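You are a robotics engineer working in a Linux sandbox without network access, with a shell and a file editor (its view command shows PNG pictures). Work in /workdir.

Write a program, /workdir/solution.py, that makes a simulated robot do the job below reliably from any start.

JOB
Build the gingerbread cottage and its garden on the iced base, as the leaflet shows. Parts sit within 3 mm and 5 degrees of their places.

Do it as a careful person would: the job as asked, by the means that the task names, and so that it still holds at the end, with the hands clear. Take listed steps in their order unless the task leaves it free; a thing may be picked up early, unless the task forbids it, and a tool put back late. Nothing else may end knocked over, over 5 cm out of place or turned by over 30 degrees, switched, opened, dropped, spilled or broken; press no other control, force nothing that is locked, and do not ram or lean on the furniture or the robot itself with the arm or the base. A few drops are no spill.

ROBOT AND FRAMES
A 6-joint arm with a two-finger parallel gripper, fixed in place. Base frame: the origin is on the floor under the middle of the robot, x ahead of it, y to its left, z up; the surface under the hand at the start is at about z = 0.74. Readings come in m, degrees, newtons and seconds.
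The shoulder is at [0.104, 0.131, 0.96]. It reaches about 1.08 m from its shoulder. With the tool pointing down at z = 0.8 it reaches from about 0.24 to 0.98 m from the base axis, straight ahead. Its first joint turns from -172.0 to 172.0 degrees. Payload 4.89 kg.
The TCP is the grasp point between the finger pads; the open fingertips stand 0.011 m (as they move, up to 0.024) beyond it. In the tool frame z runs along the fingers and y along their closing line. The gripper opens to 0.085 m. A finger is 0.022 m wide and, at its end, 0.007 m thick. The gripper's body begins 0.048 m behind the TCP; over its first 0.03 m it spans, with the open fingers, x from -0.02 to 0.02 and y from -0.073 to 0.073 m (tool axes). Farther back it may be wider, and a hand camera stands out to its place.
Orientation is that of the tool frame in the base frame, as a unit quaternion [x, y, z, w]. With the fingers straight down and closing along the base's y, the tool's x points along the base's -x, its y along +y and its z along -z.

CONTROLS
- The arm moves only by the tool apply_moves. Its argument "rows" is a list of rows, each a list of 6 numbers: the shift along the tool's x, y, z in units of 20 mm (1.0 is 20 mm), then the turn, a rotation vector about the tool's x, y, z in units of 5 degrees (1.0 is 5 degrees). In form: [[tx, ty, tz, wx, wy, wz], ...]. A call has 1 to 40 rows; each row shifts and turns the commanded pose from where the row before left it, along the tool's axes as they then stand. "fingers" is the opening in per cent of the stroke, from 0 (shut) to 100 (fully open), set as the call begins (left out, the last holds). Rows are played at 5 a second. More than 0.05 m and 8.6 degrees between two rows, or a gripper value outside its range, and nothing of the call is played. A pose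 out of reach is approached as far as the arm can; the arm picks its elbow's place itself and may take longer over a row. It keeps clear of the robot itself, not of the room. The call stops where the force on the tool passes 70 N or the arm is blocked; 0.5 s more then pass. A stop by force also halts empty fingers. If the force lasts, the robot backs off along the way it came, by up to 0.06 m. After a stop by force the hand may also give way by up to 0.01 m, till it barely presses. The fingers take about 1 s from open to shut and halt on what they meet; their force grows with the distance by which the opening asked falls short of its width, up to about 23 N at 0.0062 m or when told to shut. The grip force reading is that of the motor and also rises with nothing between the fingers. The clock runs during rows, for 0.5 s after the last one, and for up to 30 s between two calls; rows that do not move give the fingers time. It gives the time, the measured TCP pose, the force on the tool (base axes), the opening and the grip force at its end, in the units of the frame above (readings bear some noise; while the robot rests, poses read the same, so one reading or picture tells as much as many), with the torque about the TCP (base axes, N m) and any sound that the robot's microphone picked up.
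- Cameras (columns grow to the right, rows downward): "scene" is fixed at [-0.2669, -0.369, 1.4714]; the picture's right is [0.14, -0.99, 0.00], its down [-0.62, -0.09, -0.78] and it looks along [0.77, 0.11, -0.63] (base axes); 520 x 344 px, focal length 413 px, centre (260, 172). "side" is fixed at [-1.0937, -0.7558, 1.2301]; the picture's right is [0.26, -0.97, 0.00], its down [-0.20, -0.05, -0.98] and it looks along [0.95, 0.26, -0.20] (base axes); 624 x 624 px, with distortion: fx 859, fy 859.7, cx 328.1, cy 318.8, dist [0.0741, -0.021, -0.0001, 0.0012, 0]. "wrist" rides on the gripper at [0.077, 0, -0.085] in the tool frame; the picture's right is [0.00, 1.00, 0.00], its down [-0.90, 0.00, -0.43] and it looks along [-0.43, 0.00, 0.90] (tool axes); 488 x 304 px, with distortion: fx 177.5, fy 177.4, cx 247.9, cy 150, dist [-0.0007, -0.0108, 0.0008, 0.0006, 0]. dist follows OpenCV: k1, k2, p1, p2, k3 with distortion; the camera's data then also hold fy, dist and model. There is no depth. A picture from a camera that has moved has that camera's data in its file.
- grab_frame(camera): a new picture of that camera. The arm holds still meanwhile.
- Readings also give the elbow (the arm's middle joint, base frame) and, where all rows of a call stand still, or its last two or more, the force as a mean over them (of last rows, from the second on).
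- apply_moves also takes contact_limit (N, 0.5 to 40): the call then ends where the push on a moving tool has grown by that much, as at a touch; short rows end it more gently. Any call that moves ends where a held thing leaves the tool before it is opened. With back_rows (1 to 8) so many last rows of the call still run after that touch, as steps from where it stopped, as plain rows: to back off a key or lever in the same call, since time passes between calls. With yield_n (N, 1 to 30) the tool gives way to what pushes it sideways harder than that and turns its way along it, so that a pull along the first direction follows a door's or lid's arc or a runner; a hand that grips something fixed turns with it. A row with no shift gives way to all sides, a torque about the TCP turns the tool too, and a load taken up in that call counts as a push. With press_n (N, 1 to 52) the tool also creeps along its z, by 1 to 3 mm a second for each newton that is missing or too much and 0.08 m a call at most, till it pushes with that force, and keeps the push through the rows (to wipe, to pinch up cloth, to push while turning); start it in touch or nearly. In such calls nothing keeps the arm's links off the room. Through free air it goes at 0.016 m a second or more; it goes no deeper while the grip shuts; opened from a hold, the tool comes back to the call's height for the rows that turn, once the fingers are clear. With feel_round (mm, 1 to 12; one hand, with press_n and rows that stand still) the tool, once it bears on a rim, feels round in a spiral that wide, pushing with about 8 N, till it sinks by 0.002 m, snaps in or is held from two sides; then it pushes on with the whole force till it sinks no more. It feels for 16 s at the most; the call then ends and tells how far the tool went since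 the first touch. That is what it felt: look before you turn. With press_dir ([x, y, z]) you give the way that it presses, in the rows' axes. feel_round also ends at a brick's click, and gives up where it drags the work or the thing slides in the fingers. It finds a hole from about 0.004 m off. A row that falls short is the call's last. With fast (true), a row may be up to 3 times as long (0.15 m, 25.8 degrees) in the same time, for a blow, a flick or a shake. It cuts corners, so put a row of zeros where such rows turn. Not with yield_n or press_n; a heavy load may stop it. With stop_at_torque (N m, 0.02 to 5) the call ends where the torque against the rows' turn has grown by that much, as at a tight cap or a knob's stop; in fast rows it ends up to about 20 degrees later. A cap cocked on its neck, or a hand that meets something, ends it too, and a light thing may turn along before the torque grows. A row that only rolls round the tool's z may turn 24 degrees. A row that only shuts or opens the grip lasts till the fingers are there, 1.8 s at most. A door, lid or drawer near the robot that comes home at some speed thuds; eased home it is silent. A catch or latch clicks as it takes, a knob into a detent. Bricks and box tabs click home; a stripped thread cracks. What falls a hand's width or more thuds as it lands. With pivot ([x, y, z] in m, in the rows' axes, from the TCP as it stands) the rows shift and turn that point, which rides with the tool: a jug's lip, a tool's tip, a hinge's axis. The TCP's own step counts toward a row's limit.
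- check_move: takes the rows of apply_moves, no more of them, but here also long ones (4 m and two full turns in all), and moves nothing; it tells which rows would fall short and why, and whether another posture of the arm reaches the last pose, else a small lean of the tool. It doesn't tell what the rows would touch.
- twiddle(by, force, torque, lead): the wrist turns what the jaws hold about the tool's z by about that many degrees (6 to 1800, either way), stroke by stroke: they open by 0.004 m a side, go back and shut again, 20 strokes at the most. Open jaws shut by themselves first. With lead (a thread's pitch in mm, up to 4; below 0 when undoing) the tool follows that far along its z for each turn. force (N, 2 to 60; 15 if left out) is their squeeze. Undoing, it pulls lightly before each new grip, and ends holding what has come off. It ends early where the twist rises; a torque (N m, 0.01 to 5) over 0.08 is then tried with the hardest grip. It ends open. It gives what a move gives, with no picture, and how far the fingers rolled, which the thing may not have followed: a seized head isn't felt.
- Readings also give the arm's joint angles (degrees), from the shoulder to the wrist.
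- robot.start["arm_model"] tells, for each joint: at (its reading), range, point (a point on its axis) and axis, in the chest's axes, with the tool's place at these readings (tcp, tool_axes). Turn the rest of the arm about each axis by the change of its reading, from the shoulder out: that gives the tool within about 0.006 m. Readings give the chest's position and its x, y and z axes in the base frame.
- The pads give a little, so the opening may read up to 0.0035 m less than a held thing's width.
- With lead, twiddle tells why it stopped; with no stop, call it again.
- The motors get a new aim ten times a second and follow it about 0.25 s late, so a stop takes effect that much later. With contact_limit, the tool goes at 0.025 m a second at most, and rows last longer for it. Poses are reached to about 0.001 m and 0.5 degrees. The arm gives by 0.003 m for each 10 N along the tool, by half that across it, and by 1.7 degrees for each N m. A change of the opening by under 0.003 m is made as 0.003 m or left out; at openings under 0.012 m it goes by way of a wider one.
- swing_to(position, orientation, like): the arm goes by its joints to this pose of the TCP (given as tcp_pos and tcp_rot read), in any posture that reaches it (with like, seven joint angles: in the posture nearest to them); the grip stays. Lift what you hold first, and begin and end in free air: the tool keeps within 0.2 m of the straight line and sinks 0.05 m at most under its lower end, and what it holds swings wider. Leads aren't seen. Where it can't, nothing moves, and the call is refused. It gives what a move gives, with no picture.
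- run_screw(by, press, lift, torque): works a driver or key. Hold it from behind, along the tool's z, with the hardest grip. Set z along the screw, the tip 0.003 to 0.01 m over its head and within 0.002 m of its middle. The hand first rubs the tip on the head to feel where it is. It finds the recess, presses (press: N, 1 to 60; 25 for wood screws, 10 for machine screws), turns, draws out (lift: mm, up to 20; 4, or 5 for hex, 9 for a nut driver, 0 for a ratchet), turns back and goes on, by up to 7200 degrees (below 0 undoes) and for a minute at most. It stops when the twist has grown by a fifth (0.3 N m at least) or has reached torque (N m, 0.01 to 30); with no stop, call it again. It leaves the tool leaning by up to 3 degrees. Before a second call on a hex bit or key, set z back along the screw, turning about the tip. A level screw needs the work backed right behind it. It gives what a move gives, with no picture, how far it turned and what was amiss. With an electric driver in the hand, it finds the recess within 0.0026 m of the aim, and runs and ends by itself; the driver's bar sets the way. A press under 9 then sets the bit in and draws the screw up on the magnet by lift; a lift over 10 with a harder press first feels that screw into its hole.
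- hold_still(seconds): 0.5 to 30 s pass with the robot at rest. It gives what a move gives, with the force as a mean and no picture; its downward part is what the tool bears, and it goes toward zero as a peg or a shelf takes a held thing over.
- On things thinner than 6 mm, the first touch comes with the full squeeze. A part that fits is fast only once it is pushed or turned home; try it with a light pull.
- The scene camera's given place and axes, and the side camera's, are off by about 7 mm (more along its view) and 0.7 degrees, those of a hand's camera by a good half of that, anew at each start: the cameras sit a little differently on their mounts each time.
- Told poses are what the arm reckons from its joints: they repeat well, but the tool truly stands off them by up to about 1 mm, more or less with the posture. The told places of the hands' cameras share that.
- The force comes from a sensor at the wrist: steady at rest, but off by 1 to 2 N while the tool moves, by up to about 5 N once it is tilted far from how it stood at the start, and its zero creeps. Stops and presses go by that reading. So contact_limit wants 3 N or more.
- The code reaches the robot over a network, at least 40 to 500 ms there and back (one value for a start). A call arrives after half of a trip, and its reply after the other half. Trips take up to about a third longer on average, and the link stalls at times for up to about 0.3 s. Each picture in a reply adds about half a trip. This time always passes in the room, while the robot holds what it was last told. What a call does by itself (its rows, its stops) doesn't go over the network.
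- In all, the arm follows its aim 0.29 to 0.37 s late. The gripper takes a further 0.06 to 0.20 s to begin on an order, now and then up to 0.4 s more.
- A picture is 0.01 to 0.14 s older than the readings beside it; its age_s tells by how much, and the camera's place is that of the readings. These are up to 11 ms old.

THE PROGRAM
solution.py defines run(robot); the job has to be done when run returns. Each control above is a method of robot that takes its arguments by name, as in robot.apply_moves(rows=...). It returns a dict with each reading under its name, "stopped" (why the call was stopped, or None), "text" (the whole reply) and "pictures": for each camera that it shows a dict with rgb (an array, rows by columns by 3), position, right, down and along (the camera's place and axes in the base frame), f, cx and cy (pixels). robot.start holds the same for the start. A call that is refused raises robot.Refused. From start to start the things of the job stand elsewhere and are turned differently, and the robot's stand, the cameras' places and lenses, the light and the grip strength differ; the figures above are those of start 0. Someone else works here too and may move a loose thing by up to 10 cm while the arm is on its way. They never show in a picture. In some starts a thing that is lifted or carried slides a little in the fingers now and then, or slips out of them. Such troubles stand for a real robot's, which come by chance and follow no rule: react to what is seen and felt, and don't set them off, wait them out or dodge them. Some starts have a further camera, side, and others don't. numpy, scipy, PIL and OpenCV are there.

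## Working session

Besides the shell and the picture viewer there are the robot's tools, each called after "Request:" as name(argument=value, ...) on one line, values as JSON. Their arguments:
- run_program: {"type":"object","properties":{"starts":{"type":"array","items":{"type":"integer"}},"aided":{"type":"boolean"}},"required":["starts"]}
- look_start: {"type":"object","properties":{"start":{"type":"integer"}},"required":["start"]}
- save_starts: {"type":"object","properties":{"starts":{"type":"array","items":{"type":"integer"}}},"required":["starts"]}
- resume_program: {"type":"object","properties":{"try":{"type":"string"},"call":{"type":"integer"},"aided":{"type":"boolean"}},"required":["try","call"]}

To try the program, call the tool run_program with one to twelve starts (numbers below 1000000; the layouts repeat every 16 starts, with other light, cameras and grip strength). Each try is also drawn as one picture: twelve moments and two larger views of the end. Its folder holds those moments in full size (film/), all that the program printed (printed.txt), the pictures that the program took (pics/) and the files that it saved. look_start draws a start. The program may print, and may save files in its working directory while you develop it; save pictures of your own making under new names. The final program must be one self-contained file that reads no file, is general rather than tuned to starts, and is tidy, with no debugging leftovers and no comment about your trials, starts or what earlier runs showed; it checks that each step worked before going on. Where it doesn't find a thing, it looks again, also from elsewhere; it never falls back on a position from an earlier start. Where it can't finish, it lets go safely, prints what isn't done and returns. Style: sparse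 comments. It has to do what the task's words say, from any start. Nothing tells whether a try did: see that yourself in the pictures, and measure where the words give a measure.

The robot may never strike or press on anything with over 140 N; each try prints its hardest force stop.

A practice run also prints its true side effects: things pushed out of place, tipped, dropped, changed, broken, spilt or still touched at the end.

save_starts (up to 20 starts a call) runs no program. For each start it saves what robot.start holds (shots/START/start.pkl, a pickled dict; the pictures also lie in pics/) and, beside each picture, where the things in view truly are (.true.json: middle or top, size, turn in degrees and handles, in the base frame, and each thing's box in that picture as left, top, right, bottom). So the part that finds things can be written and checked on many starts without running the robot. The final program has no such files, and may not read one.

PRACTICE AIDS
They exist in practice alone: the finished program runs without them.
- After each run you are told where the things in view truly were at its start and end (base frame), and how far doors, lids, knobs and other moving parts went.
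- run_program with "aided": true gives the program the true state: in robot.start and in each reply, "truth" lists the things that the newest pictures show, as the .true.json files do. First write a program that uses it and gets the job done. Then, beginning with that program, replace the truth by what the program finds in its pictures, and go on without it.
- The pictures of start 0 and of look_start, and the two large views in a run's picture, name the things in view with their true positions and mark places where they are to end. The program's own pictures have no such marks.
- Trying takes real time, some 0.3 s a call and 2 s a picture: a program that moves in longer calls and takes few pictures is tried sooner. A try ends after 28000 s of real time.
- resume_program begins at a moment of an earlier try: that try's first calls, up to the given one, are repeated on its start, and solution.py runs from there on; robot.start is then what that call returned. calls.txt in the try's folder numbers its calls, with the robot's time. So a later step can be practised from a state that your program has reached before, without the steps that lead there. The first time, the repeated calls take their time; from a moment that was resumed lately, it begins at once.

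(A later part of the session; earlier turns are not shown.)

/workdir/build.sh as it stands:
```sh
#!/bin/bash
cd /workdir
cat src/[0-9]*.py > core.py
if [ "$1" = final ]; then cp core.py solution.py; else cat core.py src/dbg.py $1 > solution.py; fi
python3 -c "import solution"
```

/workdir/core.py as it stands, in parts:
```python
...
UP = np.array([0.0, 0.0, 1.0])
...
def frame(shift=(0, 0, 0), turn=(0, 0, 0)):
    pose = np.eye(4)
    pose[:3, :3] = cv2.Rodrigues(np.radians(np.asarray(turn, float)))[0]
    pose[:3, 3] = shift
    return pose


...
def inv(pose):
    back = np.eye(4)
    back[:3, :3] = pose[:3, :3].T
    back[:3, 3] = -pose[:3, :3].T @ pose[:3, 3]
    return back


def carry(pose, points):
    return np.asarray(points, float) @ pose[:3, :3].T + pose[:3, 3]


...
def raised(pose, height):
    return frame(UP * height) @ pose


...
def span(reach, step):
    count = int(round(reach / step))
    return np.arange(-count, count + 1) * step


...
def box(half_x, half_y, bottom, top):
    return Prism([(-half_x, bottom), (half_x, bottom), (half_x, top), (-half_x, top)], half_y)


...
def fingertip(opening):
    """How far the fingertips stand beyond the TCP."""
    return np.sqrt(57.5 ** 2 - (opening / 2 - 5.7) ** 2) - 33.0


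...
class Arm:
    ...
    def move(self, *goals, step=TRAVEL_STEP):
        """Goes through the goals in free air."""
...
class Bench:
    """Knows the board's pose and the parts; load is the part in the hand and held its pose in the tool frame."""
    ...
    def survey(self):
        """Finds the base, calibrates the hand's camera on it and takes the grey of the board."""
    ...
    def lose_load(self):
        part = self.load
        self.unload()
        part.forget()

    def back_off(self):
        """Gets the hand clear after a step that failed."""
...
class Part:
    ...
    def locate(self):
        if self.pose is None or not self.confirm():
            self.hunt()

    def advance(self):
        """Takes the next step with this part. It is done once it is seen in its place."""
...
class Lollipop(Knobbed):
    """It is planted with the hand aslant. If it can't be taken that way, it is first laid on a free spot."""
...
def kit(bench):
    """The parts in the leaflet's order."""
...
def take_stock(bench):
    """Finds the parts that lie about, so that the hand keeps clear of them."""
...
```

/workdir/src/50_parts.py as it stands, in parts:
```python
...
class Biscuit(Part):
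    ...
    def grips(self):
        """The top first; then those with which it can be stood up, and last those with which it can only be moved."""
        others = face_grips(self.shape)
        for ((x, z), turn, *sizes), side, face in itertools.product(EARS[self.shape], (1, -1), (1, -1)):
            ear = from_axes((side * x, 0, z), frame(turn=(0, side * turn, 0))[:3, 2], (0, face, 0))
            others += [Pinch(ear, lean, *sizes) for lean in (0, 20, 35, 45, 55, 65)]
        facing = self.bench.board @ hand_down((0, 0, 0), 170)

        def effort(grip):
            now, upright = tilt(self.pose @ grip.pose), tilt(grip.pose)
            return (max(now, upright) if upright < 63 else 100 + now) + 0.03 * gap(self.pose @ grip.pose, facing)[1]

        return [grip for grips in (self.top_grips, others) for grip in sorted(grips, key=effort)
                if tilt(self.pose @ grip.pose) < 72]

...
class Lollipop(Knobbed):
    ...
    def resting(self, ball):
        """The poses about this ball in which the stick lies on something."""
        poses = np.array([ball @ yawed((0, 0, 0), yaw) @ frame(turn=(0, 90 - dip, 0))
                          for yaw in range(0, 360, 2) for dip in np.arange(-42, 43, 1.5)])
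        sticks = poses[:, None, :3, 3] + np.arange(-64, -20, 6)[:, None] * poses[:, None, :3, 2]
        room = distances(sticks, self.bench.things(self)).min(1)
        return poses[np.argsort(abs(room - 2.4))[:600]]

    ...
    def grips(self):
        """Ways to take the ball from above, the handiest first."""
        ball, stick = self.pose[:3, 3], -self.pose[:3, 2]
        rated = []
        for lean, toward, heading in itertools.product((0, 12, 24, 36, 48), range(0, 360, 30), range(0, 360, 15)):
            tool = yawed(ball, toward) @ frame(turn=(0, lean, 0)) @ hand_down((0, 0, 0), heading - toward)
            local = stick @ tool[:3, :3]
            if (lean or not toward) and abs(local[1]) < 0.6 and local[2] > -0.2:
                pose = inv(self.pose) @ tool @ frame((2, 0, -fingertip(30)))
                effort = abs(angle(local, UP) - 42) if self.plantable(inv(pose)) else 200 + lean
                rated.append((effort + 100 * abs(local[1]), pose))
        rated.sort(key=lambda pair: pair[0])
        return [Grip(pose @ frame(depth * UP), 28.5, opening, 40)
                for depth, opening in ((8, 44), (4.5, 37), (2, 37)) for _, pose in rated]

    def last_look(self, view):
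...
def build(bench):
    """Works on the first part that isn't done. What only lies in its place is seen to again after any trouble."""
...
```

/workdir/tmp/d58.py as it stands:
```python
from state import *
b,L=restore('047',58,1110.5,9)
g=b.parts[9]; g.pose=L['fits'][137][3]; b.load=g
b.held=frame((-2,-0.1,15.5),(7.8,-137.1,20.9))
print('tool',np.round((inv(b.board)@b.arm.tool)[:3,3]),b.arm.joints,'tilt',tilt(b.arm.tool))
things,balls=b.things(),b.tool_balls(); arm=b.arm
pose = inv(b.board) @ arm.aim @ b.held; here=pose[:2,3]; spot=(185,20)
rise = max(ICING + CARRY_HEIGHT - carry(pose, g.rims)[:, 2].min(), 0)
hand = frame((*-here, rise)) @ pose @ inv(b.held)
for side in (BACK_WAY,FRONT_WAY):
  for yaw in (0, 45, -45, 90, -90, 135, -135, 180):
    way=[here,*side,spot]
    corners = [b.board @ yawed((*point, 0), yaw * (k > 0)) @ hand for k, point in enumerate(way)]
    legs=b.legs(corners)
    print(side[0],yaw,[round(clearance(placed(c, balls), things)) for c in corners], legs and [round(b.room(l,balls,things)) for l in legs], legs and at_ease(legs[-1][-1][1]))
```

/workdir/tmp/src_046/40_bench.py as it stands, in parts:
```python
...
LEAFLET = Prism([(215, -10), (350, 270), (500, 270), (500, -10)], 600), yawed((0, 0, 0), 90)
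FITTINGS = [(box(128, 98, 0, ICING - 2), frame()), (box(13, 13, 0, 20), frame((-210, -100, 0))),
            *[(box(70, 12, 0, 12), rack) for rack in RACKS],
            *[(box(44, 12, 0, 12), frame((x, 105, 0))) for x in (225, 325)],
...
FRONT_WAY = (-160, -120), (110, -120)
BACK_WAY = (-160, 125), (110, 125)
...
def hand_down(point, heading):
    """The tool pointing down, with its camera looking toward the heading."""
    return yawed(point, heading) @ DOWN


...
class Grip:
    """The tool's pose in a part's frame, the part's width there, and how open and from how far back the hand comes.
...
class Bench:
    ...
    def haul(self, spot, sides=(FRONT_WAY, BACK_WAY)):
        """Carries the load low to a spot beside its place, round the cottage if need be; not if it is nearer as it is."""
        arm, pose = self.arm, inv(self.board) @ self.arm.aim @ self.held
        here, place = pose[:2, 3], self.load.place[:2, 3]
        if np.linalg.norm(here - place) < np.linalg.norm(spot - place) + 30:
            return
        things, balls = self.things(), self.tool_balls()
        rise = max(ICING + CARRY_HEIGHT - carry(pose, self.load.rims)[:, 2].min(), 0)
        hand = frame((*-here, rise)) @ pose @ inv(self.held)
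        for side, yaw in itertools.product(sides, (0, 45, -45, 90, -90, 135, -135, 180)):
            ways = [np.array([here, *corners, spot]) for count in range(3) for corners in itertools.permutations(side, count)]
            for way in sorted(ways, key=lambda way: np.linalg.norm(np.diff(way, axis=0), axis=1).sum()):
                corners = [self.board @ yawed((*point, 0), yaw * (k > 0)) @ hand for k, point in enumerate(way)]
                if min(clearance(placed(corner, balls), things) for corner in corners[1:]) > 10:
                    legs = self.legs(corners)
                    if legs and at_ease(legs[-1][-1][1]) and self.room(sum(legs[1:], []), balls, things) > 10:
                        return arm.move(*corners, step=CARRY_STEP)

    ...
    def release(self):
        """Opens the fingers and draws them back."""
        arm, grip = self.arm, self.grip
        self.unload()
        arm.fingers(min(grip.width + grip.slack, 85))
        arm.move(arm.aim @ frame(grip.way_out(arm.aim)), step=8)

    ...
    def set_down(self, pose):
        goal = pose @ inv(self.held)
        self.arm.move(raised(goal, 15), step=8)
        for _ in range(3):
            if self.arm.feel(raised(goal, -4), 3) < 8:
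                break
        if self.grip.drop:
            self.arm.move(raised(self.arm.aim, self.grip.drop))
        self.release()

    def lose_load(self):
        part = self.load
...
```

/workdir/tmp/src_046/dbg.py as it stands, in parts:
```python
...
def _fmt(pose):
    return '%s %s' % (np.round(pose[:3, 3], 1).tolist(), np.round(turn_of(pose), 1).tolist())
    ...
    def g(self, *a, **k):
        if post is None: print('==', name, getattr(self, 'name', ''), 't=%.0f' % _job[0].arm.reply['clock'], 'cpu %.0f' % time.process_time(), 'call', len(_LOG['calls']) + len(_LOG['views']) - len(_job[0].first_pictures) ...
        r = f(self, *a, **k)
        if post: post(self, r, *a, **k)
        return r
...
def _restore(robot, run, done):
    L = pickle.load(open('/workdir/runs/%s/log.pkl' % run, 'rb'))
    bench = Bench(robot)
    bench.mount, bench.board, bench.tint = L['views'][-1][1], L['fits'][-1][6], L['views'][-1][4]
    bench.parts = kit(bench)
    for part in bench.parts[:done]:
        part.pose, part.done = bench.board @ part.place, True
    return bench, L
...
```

```bash
cd /workdir && python3 - <<'E'
def sub(p,*pairs):
    s=open(p).read()
    for a,b in pairs:
        assert s.count(a)==1,(a,s.count(a))
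        s=s.replace(a,b)
    open(p,'w').write(s)
sub('src/40_bench.py',
 ("(box(13, 13, 0, 20), frame((-210, -100, 0))),","(box(15, 15, 0, 20), frame((-190, -90, 0))),"),
 ("box(70, 12, 0, 12), rack","box(75, 13, 0, 12), rack"),
 ("itertools.product(sides, (0, 45, -45, 90, -90, 135, -135, 180))","itertools.product(sides, sorted(span(180, 22.5), key=abs))"),
 ("""            self.arm.move(raised(self.arm.aim, self.grip.drop))
        self.release()
""","""            self.arm.move(raised(self.arm.aim, self.grip.drop))
        self.release()
        self.tried = []
"""))
sub('src/50_parts.py',
 ("for lean in (0, 20, 35, 45, 55, 65)","for lean in (2, 20, 35, 45, 55, 65)"),
 ("np.arange(-42, 43, 1.5)","np.arange(-84, 43, 1.5)"),
 ('''"""Ways to take the ball from above, the handiest first."""''','''"""Ways to take the ball from above, the handiest first, and last ways to take the stick."""'''),
 ("""        return [Grip(pose @ frame(depth * UP), 28.5, opening, 40)
                for depth, opening in ((8, 44), (4.5, 37), (2, 37)) for _, pose in rated]
""","""        bearing = np.degrees(np.arctan2(stick[1], stick[0]))
        by_stick = [hand_down(ball + along * stick + (fingertip(5) - 4.5) * UP, bearing + turn)
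                    for along in (30, 38, 46, 54) for turn in (0, 180)]
        return [*(Grip(pose @ frame(depth * UP), 28.5, opening, 40)
                  for depth, opening in ((8, 44), (4.5, 37), (2, 37)) for _, pose in rated),
                *(Grip(inv(self.pose) @ tool, 5, 18, 40) for tool in by_stick)]
"""))
E
cat > tmp/resume9.py <<'E'

def _run(robot):
    import glob
    here = np.array(robot.start['tcp_pos'])
    def there(run):
        L = pickle.load(open('/workdir/runs/%s/log.pkl' % run, 'rb'))
        return min(np.linalg.norm(np.array(c['tcp_pos']) - here) + abs(c['clock'] - robot.start['clock']) / 1e3 for c in L['calls'])
    run = min(('047_start53', '047_start59'), key=there)
    print('RESUMED', run)
    bench, L = _restore(robot, run, 9)
    bench.parts[9].hint = carry(bench.board, (100, -20, 20) if '53' in run else (-190, -60, 10))
    try:
        build(bench)
        print('BUILT')
    except Trouble as t:
        print('Stopped', t)
E
./build.sh tmp/resume9.py; PYTHONPATH=tmp:$PYTHONPATH python3 - <<'E'
exec(open('tmp/d58.py').read().split('things,balls')[0])
import time
b.arm.move=lambda *c,**k: print('HAUL',[np.round((inv(b.board)@x@b.held)[:3,3]) for x in c])
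t=time.time(); b.haul((185,20),(BACK_WAY,FRONT_WAY)); print(time.time()-t)
E
grep -n "== confirm lollipop\|== hunt lollipop" runs/047_start59/printed.txt | sed -n 2,3p; grep -A4 "DROPPED lolli" runs/047_start53/printed.txt | cut -c1-100; grep -m2 -A3 "== hunt lollipop t=1[0-9][0-9][0-9]" runs/047_start53/printed.txt | cut -c1-100; sed -n 600,605p runs/047_start59/calls.txt | cut -c1-100
```

```text
tool [-376. -184.   47.] [   3.1   46.7    0.   103.6  177.3  131.5 -127.5] tilt 48.25501285695662
4.433439016342163
452:== confirm lollipop t=1217 cpu 107 call 603
453:== confirm lollipop t=1217 cpu 107 call 603
DROPPED lollipop at [102.  67. 129.]
lollipop: dev drop
  feel left 0.00 [-0.7 -0.8 -0.7]  [-0.3 -0.1  3. ] w 42.4 g 0.1
  feel left 0.00 [ 0.3 -1.6 -0.9]  [-0.8 -0.4  2.3] w 42.4 g 0.2
== confirm left roof t=1461 cpu 138 call 718
== hunt lollipop t=1475 cpu 138 call 724
  fit#204 BALL v[195, 196] 0.95 by [-0.2, -0.1, 0.9] [0.0, 0.0, 0.0] at [104.9, -15.4, 34.4] [0.0, 0
  fit#205 LOLLIPOP v[195, 196] 0.47 by [-0.0, -0.0, 0.0] [0.7, -0.7, -0.0] at [104.9, -15.4, 34.5] [
  fit#206 BALL v[195, 197] 0.86 by [-0.2, -0.3, -0.2] [0.0, 0.0, 0.0] at [105.1, -15.4, 34.3] [0.0, 
--
== hunt lollipop t=1695 cpu 145 call 845
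  fit#226 BALL v[254, 255] 0.90 by [0.8, -0.6, -0.8] [0.0, 0.0, 0.0] at [104.9, -15.0, 33.7] [0.0, 0
  fit#227 LOLLIPOP v[254, 255] 0.46 by [0.1, 0.0, -0.1] [0.7, -0.3, 0.0] at [104.9, -14.9, 33.6] [29
  fit#228 BALL v[254, 256] 0.86 by [0.4, 0.2, -1.0] [0.0, 0.0, 0.0] at [105.5, -15.4, 34.8] [0.0, 0.
600 1212.5 s apply_moves
601 1214.5 s apply_moves
602 1217.0 s apply_moves
603 1217.2 s grab_frame
604 1222.7 s apply_moves
605 1222.9 s grab_frame
```

```bash
cd /workdir && sed -i 's/itertools.product(sides, sorted(span(180, 22.5), key=abs))/itertools.product(sides, (0, 45, -45, 90, -90, 135, -135, 180))/' src/40_bench.py && ./build.sh tmp/resume9.py; sed -n 722,726p runs/047_start53/calls.txt
```

```text
722 1471.2 s grab_frame
723 1475.4 s apply_moves
724 1475.5 s grab_frame
725 1477.5 s apply_moves
726 1480.1 s apply_moves
```

Request:
resume_program(try="047_start59", call=602, aided=true)

```text
start 59: the program ran to its end; ended at 1396 s after 77 calls; force stops 0; side effects: none; picture: runs/048_start59/film.png
truly, at the start (base frame, m): gingerbread wall middle [0.704, -0.067, 0.783], turned -135.0 degrees; gingerbread wall middle [0.753, -0.117, 0.783], turned -135.0 degrees; door gable middle [0.803, -0.166, 0.809], turned -135.0 degrees; window gable middle [0.852, -0.216, 0.809], turned -135.0 degrees; gingerbread roof middle [0.299, -0.452, 0.763], turned 103.0 degrees; gingerbread roof middle [0.4, -0.527, 0.763], turned -45.0 degrees; striped candy stick middle [0.283, -0.573, 0.77], turned -135.0 degrees; notched tree biscuit middle [0.477, -0.583, 0.791], turned -135.0 degrees; pointed tree biscuit middle [0.407, -0.654, 0.802], turned -135.0 degrees; orange lollipop middle [0.669, -0.227, 0.76], turned 104.0 degrees
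truly, at the end (base frame, m): gingerbread wall middle [0.618, -0.303, 0.791], turned -45.0 degrees; gingerbread wall middle [0.558, -0.362, 0.791], turned 135.0 degrees; door gable middle [0.56, -0.304, 0.827], turned -136.0 degrees; window gable middle [0.617, -0.361, 0.827], turned -136.0 degrees; gingerbread roof middle [0.616, -0.307, 0.867], turned -135.0 degrees; gingerbread roof middle [0.562, -0.359, 0.867], turned -135.0 degrees; striped candy stick middle [0.588, -0.331, 0.892], turned -135.0 degrees; notched tree biscuit middle [0.483, -0.38, 0.799], turned -135.0 degrees; pointed tree biscuit middle [0.483, -0.38, 0.81], turned 135.0 degrees; orange lollipop middle [0.54, -0.444, 0.798], turned -120.0 degrees; iced cottage base middle [0.562, -0.35, 0.759], turned -135.0 degrees; grey biscuit board middle [0.562, -0.35, 0.755], turned -135.0 degrees
                                                                                                                                                                                                                                                                                                                                                                                                                                                                                                                                                                                                                                                                                                                                                                                                                                                                                                                                                                                                                                                                                                                                                                                                                                                                                                                                                                                                                                                                                                                                                                                 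                                                                                                                                                                                                                                                                                                                                                                                                                                                                                                                                                                                                                                                                                                                                                                                                                                                                                                                                                                           
END t=1396 cpu 9 views 20 not done: []
```

Request:
resume_program(try="047_start53", call=724, aided=true)

```text
start 53: the program ran to its end; ended at 1952 s after 253 calls; force stops 0; side effects: none; picture: runs/049_start53/film.png
truly, at the start (base frame, m): gingerbread wall middle [0.704, -0.138, 0.783], turned -135.0 degrees; gingerbread wall middle [0.753, -0.188, 0.783], turned -135.0 degrees; door gable middle [0.803, -0.237, 0.809], turned -135.0 degrees; window gable middle [0.852, -0.287, 0.809], turned -135.0 degrees; gingerbread roof middle [0.329, -0.527, 0.763], turned -45.0 degrees; gingerbread roof middle [0.399, -0.598, 0.763], turned -45.0 degrees; striped candy stick middle [0.283, -0.644, 0.77], turned -135.0 degrees; notched tree biscuit middle [0.477, -0.654, 0.791], turned -135.0 degrees; pointed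 tree biscuit middle [0.406, -0.725, 0.802], turned -135.0 degrees; orange lollipop middle [0.546, -0.215, 0.756], turned 75.0 degrees; iced cottage base middle [0.562, -0.421, 0.759], turned -135.0 degrees; grey biscuit board middle [0.562, -0.421, 0.755], turned -135.0 degrees
truly, at the end (base frame, m): gingerbread wall middle [0.617, -0.374, 0.791], turned 135.0 degrees; gingerbread wall middle [0.558, -0.433, 0.791], turned 135.0 degrees; door gable middle [0.559, -0.374, 0.827], turned 45.0 degrees; window gable middle [0.616, -0.431, 0.827], turned -135.0 degrees; gingerbread roof middle [0.614, -0.376, 0.867], turned 45.0 degrees; gingerbread roof middle [0.561, -0.429, 0.867], turned -135.0 degrees; striped candy stick middle [0.588, -0.402, 0.892], turned -135.0 degrees; notched tree biscuit middle [0.482, -0.451, 0.799], turned -135.0 degrees; pointed tree biscuit middle [0.482, -0.451, 0.81], turned 135.0 degrees; orange lollipop middle [0.479, -0.477, 0.807], turned 4.0 degrees; iced cottage base middle [0.562, -0.421, 0.759], turned -135.0 degrees; grey biscuit board middle [0.562, -0.421, 0.755], turned -135.0 degrees; cottage leaflet middle [1.01, -0.473, 0.873], turned -126.0 degrees
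                                                                                                                                                                                                                                                                                                                                                                                                                                                                                                                                                                                                                                                                                                                                                                                                                                                                                                                                                                                                                                                                                                                                                                                                                                                                                                                                                                                                                                                                                                                                                                                                                                                                                                                                                                                                                                                                                                                                                                                                                                                                                                                                                                                                                                                                                                                                                                                                                                                                                                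                                                
END t=1951 cpu 26 views 120 not done: ['lollipop']
```

```bash
cd /workdir; for d in runs/048* runs/049*; do echo "## $d"; grep -v "^ *$" $d/printed.txt | grep -v "fit#.*\(ROOF\|STICK\|BASE\)" | cut -c1-150 | head -60; done
```

```text
## runs/048_start59
RESUMED 047_start59
== hunt lollipop t=1217 cpu 2 call 0
  fit#0 BALL v[2, 3] 0.81 by [-0.6, 0.2, 0.1] [0.0, 0.0, 0.0] at [-194.5, -62.5, 15.1] [0.0, 0.0, 135.4]
  fit#1 LOLLIPOP v[2, 3] 0.73 by [0.0, -0.5, -0.0] [2.0, -0.5, 0.0] at [-194.4, -62.0, 15.1] [119.0, 1.2, -133.4]
== fetch lollipop t=1232 cpu 3 call 9
  grip Grip w 28.5 [-19.3, -8.0, 6.3] [-127.6, -38.7, -108.0] tilt 24
  fit#2 BALL v[4] 0.87 by [-0.6, -0.2, -0.1] [0.0, -0.0, -0.0] at [-194.3, -61.7, 15.6] [119.0, 1.2, -133.4]
  feel left 0.00 [-0.6  0.3 -0. ]  [-1.   0.4  1. ] w 36.0 g 0.0
  grasped w 27.7 g 10.1 held [-1.4, 0.1, 22.1] [127.5, 38.7, 108.1]
== put lollipop t=1250 cpu 5 call 16
== put_aside lollipop t=1250 cpu 5 call 16
  rest at [216.6, -84.7, 14.3] [53.2, 70.8, -59.3]
  feel left 5.04 [-0.1 -2.3 -4.5] stop [-1.2 -1.8  2.1] w 27.7 g 10.3
== confirm lollipop t=1270 cpu 5 call 22
== confirm lollipop t=1270 cpu 5 call 22
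  fit#3 BALL v[5, 6] 0.93 by [0.0, 0.1, 0.1] [0.0, 0.0, 0.0] at [217.4, -84.3, 14.1] [0.0, 0.0, 135.4]
  fit#4 LOLLIPOP v[5, 6] 0.80 by [-0.1, -0.1, 0.0] [0.1, 0.4, -0.0] at [217.4, -84.3, 14.2] [51.1, 69.5, -59.4]
== fetch lollipop t=1278 cpu 6 call 26
  grip Grip w 28.5 [-12.6, -0.3, 9.6] [1.3, 134.6, 2.1] tilt 36
  fit#5 BALL v[7] 1.00 by [0.2, -0.1, 0.1] [0.0, 0.0, -0.0] at [217.3, -84.5, 14.0] [51.1, 69.5, -59.4]
  feel left 0.00 [0.3 0.4 0.7]  [-1.1 -2.2  1.7] w 42.8 g 0.1
  grasped w 27.7 g 7.4 held [-2.4, -0.4, 15.2] [-1.3, -134.8, -2.4]
== put lollipop t=1294 cpu 6 call 32
  feel left 7.93 [-5.5  0.2 -5.8] stop [-2.  -1.2  2.1] w 27.7 g 8.2
  T v8 true-est [ 0.  -0.1  0.2] tilt 2
  feel left 3.65 [-2.3  0.1 -2.8] stop [-1.6 -1.2  1.3] w 27.7 g 8.0
== confirm lollipop t=1327 cpu 7 call 45
  fit#7 LOLLIPOP v[9, 10] 0.88 by [0.5, 0.4, 0.6] [-0.7, 1.3, 0.0] at [92.9, 58.2, 73.4] [-5.7, 10.3, -0.0]
== straighten lollipop t=1334 cpu 7 call 49
  feel left 9.07 [ 0.   0.1 -9.1] stop [-0.3 -1.1  0.5] w 15.5 g 0.0
lollipop: the fingers met something
  feel left 0.00 [-0.2  0.1  0.1]  [-1.2 -0.6 -0.1] w 42.8 g 0.1
  feel left 0.00 [-0.3 -0.1  0.4]  [-1.3 -0.6  0. ] w 42.8 g 0.0
== confirm left roof t=1349 cpu 7 call 56
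== confirm right roof t=1355 cpu 7 call 58
== confirm candy stick t=1359 cpu 8 call 60
== confirm lollipop t=1364 cpu 8 call 62
  fit#12 LOLLIPOP v[15, 16] 0.88 by [0.5, 0.5, 0.6] [-1.1, 1.3, -0.0] at [92.9, 62.8, 72.8] [-10.1, 10.3, -0.0]
== straighten lollipop t=1372 cpu 8 call 66
  feel left 0.00 [ 0.1 -0.  -0.2]  [-1.1 -1.1  1.1] w 15.5 g 0.1
== confirm lollipop t=1389 cpu 8 call 73
  fit#14 LOLLIPOP v[18, 19] 0.89 by [0.6, -0.0, 0.1] [-0.2, 0.9, 0.0] at [81.4, 50.8, 74.1] [0.8, -0.1, 0.0]
BUILT
END t=1396 cpu 9 views 20 not done: []
## runs/049_start53
RESUMED 047_start53
  !! t=1475.5 ['taken']
== hunt lollipop t=1476 cpu 2 call -1
  fit#0 BALL v[5, 7] 0.91 by [-0.4, -0.4, -0.3] [0.0, 0.0, 0.0] at [104.4, -14.6, 34.1] [0.0, 0.0, 135.0]
  fit#1 LOLLIPOP v[5, 7] 0.58 by [-0.0, -0.1, 0.2] [-0.1, 0.2, 0.0] at [104.5, -14.6, 34.0] [-53.0, 149.5, 10.5]
== fetch lollipop t=1504 cpu 3 call 16
lollipop: the hand has no room to take it
  feel left 0.00 [-0.3 -0.   0.1]  [ 0.2  0.  -0.1] w 78.4 g 0.0
  feel left 0.00 [-0.1  0.1 -0.1]  [ 0.  -0.2 -0.2] w 78.4 g 0.2
== confirm left roof t=1510 cpu 3 call 18
== confirm right roof t=1516 cpu 4 call 20
== confirm candy stick t=1520 cpu 4 call 22
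== hunt lollipop t=1524 cpu 4 call 24
  fit#5 BALL v[14, 15] 0.94 by [0.5, 0.1, -0.3] [0.0, 0.0, 0.0] at [104.8, -14.7, 33.2] [0.0, 0.0, 135.0]
  fit#6 LOLLIPOP v[14, 15] 0.44 by [0.0, -0.0, -0.0] [-0.6, -0.3, 0.0] at [104.8, -14.7, 33.1] [29.4, 72.2, -37.6]
  fit#7 BALL v[13, 16] 0.41 by [0.2, 0.4, -0.1] [0.0, 0.0, 0.0] at [21.0, 6.3, 98.0] [0.0, 0.0, 135.0]
  fit#8 BALL v[14, 16] 0.90 by [-0.4, 0.1, 0.3] [0.0, 0.0, 0.0] at [105.5, -15.4, 34.6] [0.0, 0.0, 135.0]
  fit#9 LOLLIPOP v[14, 16] 0.68 by [-0.1, -0.1, -0.2] [-0.0, 0.7, -0.0] at [105.5, -15.5, 34.8] [-34.4, 154.8, 6.7]
== fetch lollipop t=1545 cpu 6 call 36
lollipop: the hand has no room to take it
  feel left 0.00 [ 0.2 -0.1 -0.1]  [ 0.1 -0.3 -0.5] w 78.4 g 0.1
  feel left 0.00 [-0.2  0.   0.4]  [0.4 0.  0.1] w 78.4 g 0.1
== confirm left roof t=1551 cpu 6 call 38
== confirm right roof t=1557 cpu 6 call 40
== confirm candy stick t=1561 cpu 7 call 42
== hunt lollipop t=1565 cpu 7 call 44
  fit#13 BALL v[24, 26] 0.59 by [0.6, 0.2, 0.6] [0.0, 0.0, 0.0] at [0.6, 21.9, 117.6] [0.0, 0.0, 135.0]
  fit#14 LOLLIPOP v[24, 26] 0.45 by [0.0, 0.1, 0.2] [-0.9, 1.2, 0.0] at [0.6, 22.1, 117.5] [-69.6, 86.4, 53.9]
  fit#15 BALL v[26, 27] 0.40 by [-0.6, -0.3, -0.6] [0.0, 0.0, 0.0] at [2.8, 25.9, 113.9] [0.0, 0.0, 135.0]
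  fit#16 BALL v[29, 30] 0.44 by [0.1, 0.5, 0.8] [0.0, 0.0, 0.0] at [2.3, 15.4, 127.1] [0.0, 0.0, 135.0]
  fit#17 BALL v[29, 31] 0.46 by [-0.1, -0.2, 0.8] [0.0, 0.0, 0.0] at [23.1, -18.3, 188.0] [0.0, 0.0, 135.0]
  fit#18 BALL v[30, 31] 0.44 by [0.6, -0.4, 1.2] [0.0, 0.0, 0.0] at [5.9, -23.0, 136.4] [0.0, 0.0, 135.0]
  fit#19 BALL v[39, 40] 0.90 by [0.7, 0.0, -0.4] [0.0, 0.0, 0.0] at [104.5, -14.7, 33.9] [0.0, 0.0, 135.0]
  fit#20 LOLLIPOP v[39, 40] 0.43 by [0.0, -0.0, -0.0] [-0.9, -0.5, -0.0] at [104.5, -14.7, 33.9] [28.9, 72.0, -37.4]
  fit#21 BALL v[39, 41] 0.85 by [-0.1, -0.4, -0.7] [0.0, 0.0, 0.0] at [105.2, -15.3, 34.7] [0.0, 0.0, 135.0]
  fit#22 LOLLIPOP v[39, 41] 0.61 by [-0.1, -0.0, -0.0] [-0.4, 0.7, 0.0] at [105.3, -15.3, 34.7] [-34.5, 154.8, 7.2]
== fetch lollipop t=1642 cpu 11 call 88
lollipop: the hand has no room to take it
  feel left 0.00 [-0.4 -0.3 -0.3]  [ 0.5 -0.1  0. ] w 78.4 g 0.0
  feel left 0.00 [-0.   0.2  0.3]  [ 0.1 -0.7  0. ] w 78.4 g 0.1
== confirm left roof t=1648 cpu 11 call 90
== confirm right roof t=1653 cpu 11 call 92
== confirm candy stick t=1658 cpu 11 call 94
== hunt lollipop t=1662 cpu 11 call 96
  fit#26 BALL v[49, 51] 0.53 by [0.9, 0.0, -0.1] [0.0, 0.0, 0.0] at [0.8, 21.0, 119.4] [0.0, 0.0, 135.0]
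  fit#27 LOLLIPOP v[49, 51] 0.46 by [0.1, -0.0, -0.1] [0.0, 0.0, 0.0] at [0.7, 20.9, 119.3] [-32.9, 79.3, 36.5]
  fit#28 BALL v[50, 51] 0.45 by [0.4, 0.2, 0.2] [0.0, 0.0, 0.0] at [1.6, 22.7, 117.9] [0.0, 0.0, 135.0]
  fit#29 BALL v[54, 55] 0.51 by [0.9, 0.4, 0.4] [0.0, 0.0, 0.0] at [5.2, 10.4, 124.6] [0.0, 0.0, 135.0]
  fit#30 LOLLIPOP v[54, 55] 0.42 by [-0.1, -0.1, -0.2] [0.6, 0.1, -0.0] at [5.2, 10.1, 124.8] [-57.6, 91.2, 45.1]
  fit#31 BALL v[54, 56] 0.41 by [0.1, -0.4, 0.0] [0.0, 0.0, 0.0] at [22.9, -21.1, 190.0] [0.0, 0.0, 135.0]
  fit#32 BALL v[55, 56] 0.33 by [-0.4, -0.3, -1.1] [0.0, 0.0, 0.0] at [5.3, -25.4, 126.3] [0.0, 0.0, 135.0]
  fit#33 BALL v[64, 65] 0.90 by [0.1, -0.3, -0.2] [0.0, 0.0, 0.0] at [104.4, -14.6, 33.1] [0.0, 0.0, 135.0]
  fit#34 LOLLIPOP v[64, 65] 0.45 by [-0.0, -0.0, 0.0] [-0.0, 0.1, 0.0] at [104.4, -14.7, 33.2] [28.6, 72.7, -36.2]
  fit#35 BALL v[64, 66] 0.87 by [-0.8, -0.4, 1.0] [0.0, 0.0, 0.0] at [104.7, -15.2, 34.4] [0.0, 0.0, 135.0]
  fit#36 LOLLIPOP v[64, 66] 0.70 by [-0.4, -0.1, 0.1] [0.4, -0.3, -0.0] at [105.2, -15.1, 34.5] [-34.4, 155.3, 6.0]
== fetch lollipop t=1738 cpu 16 call 140
lollipop: the hand has no room to take it
  feel left 0.00 [-0.2  0.3 -0.4]  [ 0.  -0.4  0.2] w 78.4 g 0.1
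  feel left 0.00 [-0.4  0.7 -0.2]  [ 0.2  0.1 -0.3] w 78.4 g 0.0
== confirm left roof t=1745 cpu 16 call 142
```

```bash
cd /workdir && grep -h "grip Pinch" runs/047*/printed.txt | awk '{print $4}' | sort | uniq -c; grep -h "^FOUND.*\(tree\|roof\)" runs/047*/printed.txt | awk '{print $2,$3,$(NF-2),$NF}' | sort | uniq -c | sort -k3,3 -k4n | head -50
cat > tmp/bystick.py <<'E'

def _run(robot):
    b = Bench(robot)
    b.survey(); b.parts = kit(b); take_stock(b)
    part = b.parts[9]
    grips = Lollipop.grips
    for n in range(2):
        Lollipop.grips = lambda self: [g for g in grips(self) if g.width == 5]
        try:
            part.advance()
        except Trouble as t:
            print('Trouble', t)
            if isinstance(t, Slipped): b.lose_load()
            b.back_off()
    Lollipop.grips = grips
    part.locate()
    print('FINAL', _fmt(inv(b.board) @ part.pose))
E
./build.sh tmp/bystick.py
```

```text
     24 13.8
      2 54
     18 9.9
      9 left roof 0 90
     10 right roof 0 90
      1 right roof 1 90
      1 right roof 1 91
      1 right roof 2 90
      1 left roof 6 90
      1 left roof 9 99
      1 left roof 13 91
      1 right roof 14 101
      2 left roof 22 90
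      1 left roof 42 91
      3 pointed tree 0 90
      1 notched tree 1 91
      1 pointed tree 1 91
      2 pointed tree 1 90
      3 notched tree 1 90
      1 notched tree 2 89
      1 notched tree 78 12
      1 notched tree 81 9
      1 notched tree 107 89
```

Request:
run_program(starts=[60,61,62,63], aided=true)

```text
start 60: the program ran to its end; ended at 191 s after 129 calls; force stops 0; side effects: none; picture: runs/050_start60/film.png
truly, at the start (base frame, m): gingerbread wall middle [0.598, -0.103, 0.783], turned -135.0 degrees; gingerbread wall middle [0.647, -0.152, 0.783], turned -135.0 degrees; door gable middle [0.697, -0.202, 0.809], turned -135.0 degrees; window gable middle [0.746, -0.251, 0.809], turned -135.0 degrees; gingerbread roof middle [0.223, -0.491, 0.763], turned -45.0 degrees; gingerbread roof middle [0.293, -0.562, 0.763], turned -45.0 degrees; striped candy stick middle [0.177, -0.608, 0.77], turned -135.0 degrees; notched tree biscuit middle [0.371, -0.619, 0.791], turned -135.0 degrees; pointed tree biscuit middle [0.301, -0.689, 0.802], turned -135.0 degrees; orange lollipop middle [0.827, -0.231, 0.756], turned 159.0 degrees
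truly, at the end (base frame, m): gingerbread wall middle [0.598, -0.103, 0.783], turned -135.0 degrees; gingerbread wall middle [0.647, -0.152, 0.783], turned -135.0 degrees; door gable middle [0.697, -0.202, 0.809], turned -135.0 degrees; window gable middle [0.746, -0.251, 0.809], turned -135.0 degrees; gingerbread roof middle [0.223, -0.491, 0.763], turned -45.0 degrees; gingerbread roof middle [0.293, -0.562, 0.763], turned -45.0 degrees; striped candy stick middle [0.177, -0.608, 0.77], turned -135.0 degrees; notched tree biscuit middle [0.371, -0.619, 0.791], turned -135.0 degrees; pointed tree biscuit middle [0.301, -0.689, 0.802], turned -135.0 degrees; orange lollipop middle [0.827, -0.231, 0.756], turned 159.0 degrees; cottage leaflet middle [0.892, -0.419, 0.873], turned -139.0 degrees; grey biscuit board middle [0.456, -0.385, 0.755], turned -135.0 degrees; iced cottage base middle [0.456, -0.385, 0.759], turned -135.0 degrees
                                                                                                                                                                                                                                                                                                                                                                                                                                                                                                                                                                                                                                                                                                                                                                                                                                                                                                                                                                                                                                                                                                                                                                                                                                                                                                                                                                                                                                                                                                     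                                                                                                                                                                                                                                                                                                                                                                                                                                                                                                                                                                                                                                                                                                                                                                                                                                                                                                          
END t=191 cpu 11 views 64 not done: ['right wall', 'left wall', 'window gable', 'door gable', 'left roof', 'right roof', 'candy stick', 'notched tree', 'pointed tree', 'lollipop']

start 61: the program ran to its end; ended at 141 s after 74 calls; force stops 0; side effects: none; picture: runs/050_start61/film.png
truly, at the start (base frame, m): gingerbread wall middle [0.598, -0.032, 0.783], turned -135.0 degrees; gingerbread wall middle [0.647, -0.081, 0.783], turned -135.0 degrees; door gable middle [0.697, -0.131, 0.809], turned -135.0 degrees; window gable middle [0.746, -0.18, 0.809], turned -135.0 degrees; gingerbread roof middle [0.223, -0.421, 0.763], turned -45.0 degrees; gingerbread roof middle [0.293, -0.491, 0.763], turned -45.0 degrees; striped candy stick middle [0.177, -0.537, 0.77], turned -135.0 degrees; notched tree biscuit middle [0.371, -0.548, 0.791], turned -135.0 degrees; pointed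 tree biscuit middle [0.301, -0.619, 0.802], turned -135.0 degrees; orange lollipop middle [0.365, -0.187, 0.756], turned 2.0 degrees; grey biscuit board middle [0.456, -0.315, 0.755], turned -135.0 degrees; iced cottage base middle [0.456, -0.315, 0.759], turned -135.0 degrees
truly, at the end (base frame, m): gingerbread wall middle [0.598, -0.032, 0.783], turned -135.0 degrees; gingerbread wall middle [0.647, -0.081, 0.783], turned -135.0 degrees; door gable middle [0.697, -0.131, 0.809], turned -135.0 degrees; window gable middle [0.746, -0.18, 0.809], turned -135.0 degrees; gingerbread roof middle [0.223, -0.421, 0.763], turned -45.0 degrees; gingerbread roof middle [0.293, -0.491, 0.763], turned -45.0 degrees; striped candy stick middle [0.177, -0.537, 0.77], turned -135.0 degrees; notched tree biscuit middle [0.371, -0.548, 0.791], turned -135.0 degrees; pointed tree biscuit middle [0.301, -0.619, 0.802], turned -135.0 degrees; orange lollipop middle [0.585, -0.19, 0.76], turned -134.0 degrees; grey biscuit board middle [0.456, -0.315, 0.755], turned -135.0 degrees; iced cottage base middle [0.456, -0.315, 0.759], turned -135.0 degrees; cottage leaflet middle [0.903, -0.363, 0.873], turned -145.0 degrees
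                                                                                                                                                                                                                                                                                                                                                                                                                                                                                                                                                                                                                                                                                                                                                                                                                                                                                                                                                                                                                                                                                                                                                                                                                                                                                                                                                                                                                                                                                                                                                                                                                                                                                                                                                                                                                                                                                                                                                                                                                                                                                                                                                                                                                                                                                                                                                                                                               
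END t=140 cpu 11 views 33 not done: ['right wall', 'left wall', 'window gable', 'door gable', 'left roof', 'right roof', 'candy stick', 'notched tree', 'pointed tree', 'lollipop']

start 62: the program ran to its end; ended at 117 s after 67 calls; force stops 0; side effects: none; picture: runs/050_start62/film.png
truly, at the start (base frame, m): gingerbread wall middle [0.704, -0.138, 0.783], turned -135.0 degrees; gingerbread wall middle [0.753, -0.187, 0.783], turned -135.0 degrees; door gable middle [0.803, -0.237, 0.809], turned -135.0 degrees; window gable middle [0.852, -0.286, 0.809], turned -135.0 degrees; gingerbread roof middle [0.329, -0.527, 0.763], turned -45.0 degrees; gingerbread roof middle [0.4, -0.608, 0.763], turned -50.0 degrees; striped candy stick middle [0.283, -0.643, 0.77], turned -135.0 degrees; notched tree biscuit middle [0.477, -0.654, 0.791], turned -135.0 degrees; pointed tree biscuit middle [0.407, -0.725, 0.802], turned -135.0 degrees; orange lollipop middle [0.729, -0.474, 0.754], turned 112.0 degrees
truly, at the end (base frame, m): gingerbread wall middle [0.704, -0.138, 0.783], turned -135.0 degrees; gingerbread wall middle [0.753, -0.187, 0.783], turned -135.0 degrees; door gable middle [0.803, -0.237, 0.809], turned -135.0 degrees; window gable middle [0.852, -0.286, 0.809], turned -135.0 degrees; gingerbread roof middle [0.303, -0.543, 0.763], turned -46.0 degrees; gingerbread roof middle [0.4, -0.608, 0.763], turned -50.0 degrees; striped candy stick middle [0.283, -0.643, 0.77], turned -135.0 degrees; notched tree biscuit middle [0.477, -0.654, 0.791], turned -135.0 degrees; pointed tree biscuit middle [0.407, -0.725, 0.802], turned -135.0 degrees; orange lollipop middle [0.729, -0.474, 0.754], turned 112.0 degrees; grey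 biscuit board middle [0.562, -0.421, 0.755], turned -135.0 degrees; iced cottage base middle [0.562, -0.421, 0.759], turned -135.0 degrees; cottage leaflet middle [1.016, -0.434, 0.873], turned -141.0 degrees
                                                                                                                                                                                                                                                                                                                                                                                                                                                                                                                                                                                                                                                                                                                                                                                                                                                                                                                                                                                                                                                                                                                                                                                                                                                                                                                                                                                                                                                                                                                                                                                                                                                                                                                                                                                                                                                                                                                                                                                                                                                                                                                                                                                                                                                                              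                                                                                                                                 
END t=116 cpu 10 views 34 not done: ['right wall', 'left wall', 'window gable', 'door gable', 'left roof', 'right roof', 'candy stick', 'notched tree', 'pointed tree', 'lollipop']

start 63: the program ran to its end; ended at 134 s after 75 calls; force stops 0; side effects: none; picture: runs/050_start63/film.png
truly, at the start (base frame, m): gingerbread wall middle [0.739, -0.173, 0.783], turned -135.0 degrees; gingerbread wall middle [0.788, -0.223, 0.783], turned -135.0 degrees; door gable middle [0.838, -0.272, 0.809], turned -135.0 degrees; window gable middle [0.887, -0.322, 0.809], turned -135.0 degrees; gingerbread roof middle [0.364, -0.562, 0.763], turned -45.0 degrees; gingerbread roof middle [0.435, -0.633, 0.763], turned -45.0 degrees; striped candy stick middle [0.318, -0.679, 0.77], turned -135.0 degrees; notched tree biscuit middle [0.513, -0.689, 0.791], turned -135.0 degrees; pointed tree biscuit middle [0.442, -0.76, 0.802], turned -135.0 degrees; orange lollipop middle [0.866, -0.165, 0.76], turned 62.0 degrees; iced cottage base middle [0.598, -0.456, 0.759], turned -135.0 degrees; grey biscuit board middle [0.598, -0.456, 0.755], turned -135.0 degrees
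truly, at the end (base frame, m): gingerbread wall middle [0.739, -0.173, 0.783], turned -135.0 degrees; gingerbread wall middle [0.788, -0.223, 0.783], turned -135.0 degrees; door gable middle [0.838, -0.272, 0.809], turned -135.0 degrees; window gable middle [0.887, -0.322, 0.809], turned -135.0 degrees; gingerbread roof middle [0.364, -0.562, 0.763], turned -45.0 degrees; gingerbread roof middle [0.435, -0.633, 0.763], turned -45.0 degrees; striped candy stick middle [0.318, -0.679, 0.77], turned -135.0 degrees; notched tree biscuit middle [0.513, -0.689, 0.791], turned -135.0 degrees; pointed tree biscuit middle [0.442, -0.76, 0.802], turned -135.0 degrees; orange lollipop middle [0.866, -0.165, 0.76], turned 62.0 degrees; grey biscuit board middle [0.598, -0.456, 0.755], turned -135.0 degrees; iced cottage base middle [0.598, -0.456, 0.759], turned -135.0 degrees; cottage leaflet middle [1.06, -0.52, 0.873], turned -122.0 degrees; pump spring middle [0.792, -0.304, 0.486], turned -135.0 degrees
                                                                                                                                                                                                                                                                                                                                                                                                                                                                                                                                                                                                                                                                                                                                                                                                                                                                                                                                                                                                                                                                                                                                                                                                                                                                                                                                                                                                                                        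                                                                                                                                                                                                                                                                                                                                                                                                                                                                                                                                                                                                                                                                                                                                                                                                                                                                                                                                                                       
END t=134 cpu 15 views 38 not done: ['right wall', 'left wall', 'window gable', 'door gable', 'left roof', 'right roof', 'candy stick', 'notched tree', 'pointed tree', 'lollipop']
```

```bash
cd /workdir && for d in runs/050*; do echo "## $d"; grep -E "^[A-Za-z]|grip|grasped|rest at|feel|LOLLIPOP|!!" $d/printed.txt | cut -c1-150; done
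```

```text
## runs/050_start60
lollipop: it was not found
  feel left 0.00 [-0.4 -0.1 -0.6]  [-0.9  0.3  0.3] w 78.5 g 0.0
  feel left 0.00 [-0.4 -0.3 -0.5]  [-0.9  0.2 -0.3] w 78.5 g 0.0
  fit#10 LOLLIPOP v[54, 55] 0.86 by [0.0, -0.0, -0.1] [-0.8, 0.3, 0.0] at [-392.8, 145.0, 14.7] [92.6, 19.5, -130.4]
Trouble the hand has no room to take it
  feel left 0.00 [-0.   0.6 -0.3]  [-1.   0.1  0. ] w 78.5 g 0.0
  feel left 0.00 [-0.1  0.4  0.1]  [-0.9  0.2 -0.1] w 78.5 g 0.0
  fit#12 LOLLIPOP v[58, 59] 0.69 by [0.1, -0.1, -0.2] [1.4, -0.0, 0.0] at [-391.6, 144.7, 14.4] [91.2, 20.1, -128.7]
Trouble the hand has no room to take it
  feel left 0.00 [ 0.   0.6 -0.6]  [-0.9  0.1  0.1] w 78.5 g 0.1
  feel left 0.00 [-0.1  0.4  0. ]  [-1.  -0.3 -0.1] w 78.5 g 0.0
  fit#14 LOLLIPOP v[62, 63] 0.72 by [-0.1, -0.1, 0.0] [-0.5, -0.2, -0.0] at [-391.5, 144.7, 14.4] [91.1, 20.6, -129.4]
FINAL [-391.5, 144.7, 14.4] [91.1, 20.6, -129.4]
END t=191 cpu 11 views 64 not done: ['right wall', 'left wall', 'window gable', 'door gable', 'left roof', 'right roof', 'candy stick', 'notched tree'
## runs/050_start61
  fit#10 LOLLIPOP v[20, 21] 0.79 by [-0.1, 0.0, 0.1] [-1.8, 0.6, -0.0] at [-9.4, -136.9, 15.7] [-29.5, 66.6, 40.2]
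  fit#12 LOLLIPOP v[22, 23] 0.77 by [-0.1, 0.0, -0.0] [-1.9, 1.0, -0.0] at [-9.4, -136.9, 15.4] [-29.7, 67.0, 40.2]
  grip Grip w 5 [-18.9, -0.2, -23.7] [-145.8, -0.8, -104.9] tilt 0
  feel left 0.00 [-0.7 -0.3  0.6]  [-0.3  0.4 -0.3] w 17.7 g 0.1
  grasped w 5.5 g 22.0 held [29.1, 0.3, 9.7] [145.8, 0.8, 104.9]
  rest at [-179.5, -22.1, 21.8] [53.9, 56.6, -75.7]
  feel left 7.24 [ 0.2  0.9 -7.2] stop [ 0.3  0.5 -0.2] w 5.5 g 21.9
  fit#15 LOLLIPOP v[25, 26] 0.42 by [0.1, -0.0, -0.1] [-0.8, -0.6, -0.0] at [-177.2, -22.2, 13.4] [-14.1, 88.6, 14.2]
  fit#17 LOLLIPOP v[25, 27] 0.73 by [0.0, 0.3, 0.0] [-0.2, 2.6, -0.0] at [-177.2, -24.1, 16.2] [60.0, 63.7, -70.8]
  grip Grip w 5 [-19.6, -0.0, -26.7] [-137.3, -0.0, -116.4] tilt 0
Trouble it is no longer there
  feel left 0.00 [ 0.   0.3 -0. ]  [ 0.   0.1 -0.3] w 19.9 g 0.1
  feel left 0.00 [ 0.1  0.7 -0.1]  [ 0.4  0.4 -0.3] w 19.9 g 0.1
  fit#20 LOLLIPOP v[31, 32] 0.80 by [-0.3, -0.1, 0.2] [-0.4, 1.6, -0.0] at [-177.1, -22.9, 15.4] [60.1, 64.2, -70.4]
FINAL [-177.1, -22.9, 15.4] [60.1, 64.2, -70.4]
END t=140 cpu 11 views 33 not done: ['right wall', 'left wall', 'window gable', 'door gable', 'left roof', 'right roof', 'candy stick', 'notched tree'
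## runs/050_start62
  fit#10 LOLLIPOP v[22, 23] 0.67 by [-0.2, 0.0, 0.1] [1.9, 2.0, 0.0] at [-103.0, 167.0, 5.3] [-111.2, 26.6, 113.3]
  fit#12 LOLLIPOP v[24, 25] 0.76 by [0.1, -0.2, 0.2] [-0.0, 1.5, -0.0] at [-103.3, 167.5, 4.9] [-110.7, 26.5, 113.6]
Trouble the hand has no room to take it
  feel left 0.00 [-0.3 -0.1  0.3]  [ 0.3 -0.1  0.3] w 78.4 g 0.0
  feel left 0.00 [-0.2 -0.1  0.1]  [0.3 1.  0.6] w 78.4 g 0.1
  fit#14 LOLLIPOP v[28, 29] 0.77 by [-0.0, -0.0, -0.0] [0.5, 2.6, 0.0] at [-103.2, 167.4, 4.7] [-111.6, 27.3, 112.3]
Trouble the hand has no room to take it
  feel left 0.00 [ 0.1 -0.3 -0.3]  [0.2 0.2 0.4] w 78.4 g 0.0
  feel left 0.00 [ 0.1 -0.2  0.1]  [0.3 1.  0.3] w 78.4 g 0.1
  fit#16 LOLLIPOP v[32, 33] 0.72 by [-0.0, -0.1, 0.1] [0.6, 2.0, 0.0] at [-103.4, 167.0, 4.8] [-112.4, 27.6, 111.5]
FINAL [-103.4, 167.0, 4.8] [-112.4, 27.6, 111.5]
END t=116 cpu 10 views 34 not done: ['right wall', 'left wall', 'window gable', 'door gable', 'left roof', 'right roof', 'candy stick', 'notched tree'
## runs/050_start63
  fit#10 LOLLIPOP v[26, 27] 0.74 by [-0.4, -0.2, -0.3] [-0.7, 0.7, -0.0] at [-404.1, 9.3, 13.6] [-76.1, 53.8, 87.9]
  fit#12 LOLLIPOP v[28, 29] 0.73 by [-0.1, 0.1, 0.0] [0.9, 1.3, -0.0] at [-404.2, 9.2, 14.2] [-75.5, 53.2, 88.9]
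Trouble the hand has no room to take it
  feel left 0.00 [ 0.2 -0.1 -0.2]  [-0.1 -0.5  0.1] w 78.3 g 0.1
  feel left 0.00 [-0.   0.2 -0.2]  [ 0.  -0.3 -0.2] w 78.3 g 0.0
  fit#14 LOLLIPOP v[32, 33] 0.73 by [-0.2, 0.0, 0.0] [-0.9, 1.2, 0.0] at [-403.8, 9.4, 14.5] [-75.4, 53.0, 88.6]
Trouble the hand has no room to take it
  feel left 0.00 [-0.4 -0.3 -0. ]  [ 0.  -0.2  0. ] w 78.3 g 0.0
  feel left 0.00 [ 0.  -0.3  0.1]  [-0.3 -0.6 -0.4] w 78.3 g 0.0
  fit#16 LOLLIPOP v[36, 37] 0.76 by [-0.1, 0.0, -0.1] [-0.8, 1.3, -0.0] at [-404.2, 9.4, 14.8] [-75.4, 53.1, 88.5]
FINAL [-404.2, 9.4, 14.8] [-75.4, 53.1, 88.5]
END t=134 cpu 15 views 38 not done: ['right wall', 'left wall', 'window gable', 'door gable', 'left roof', 'right roof', 'candy stick', 'notched tree'
```

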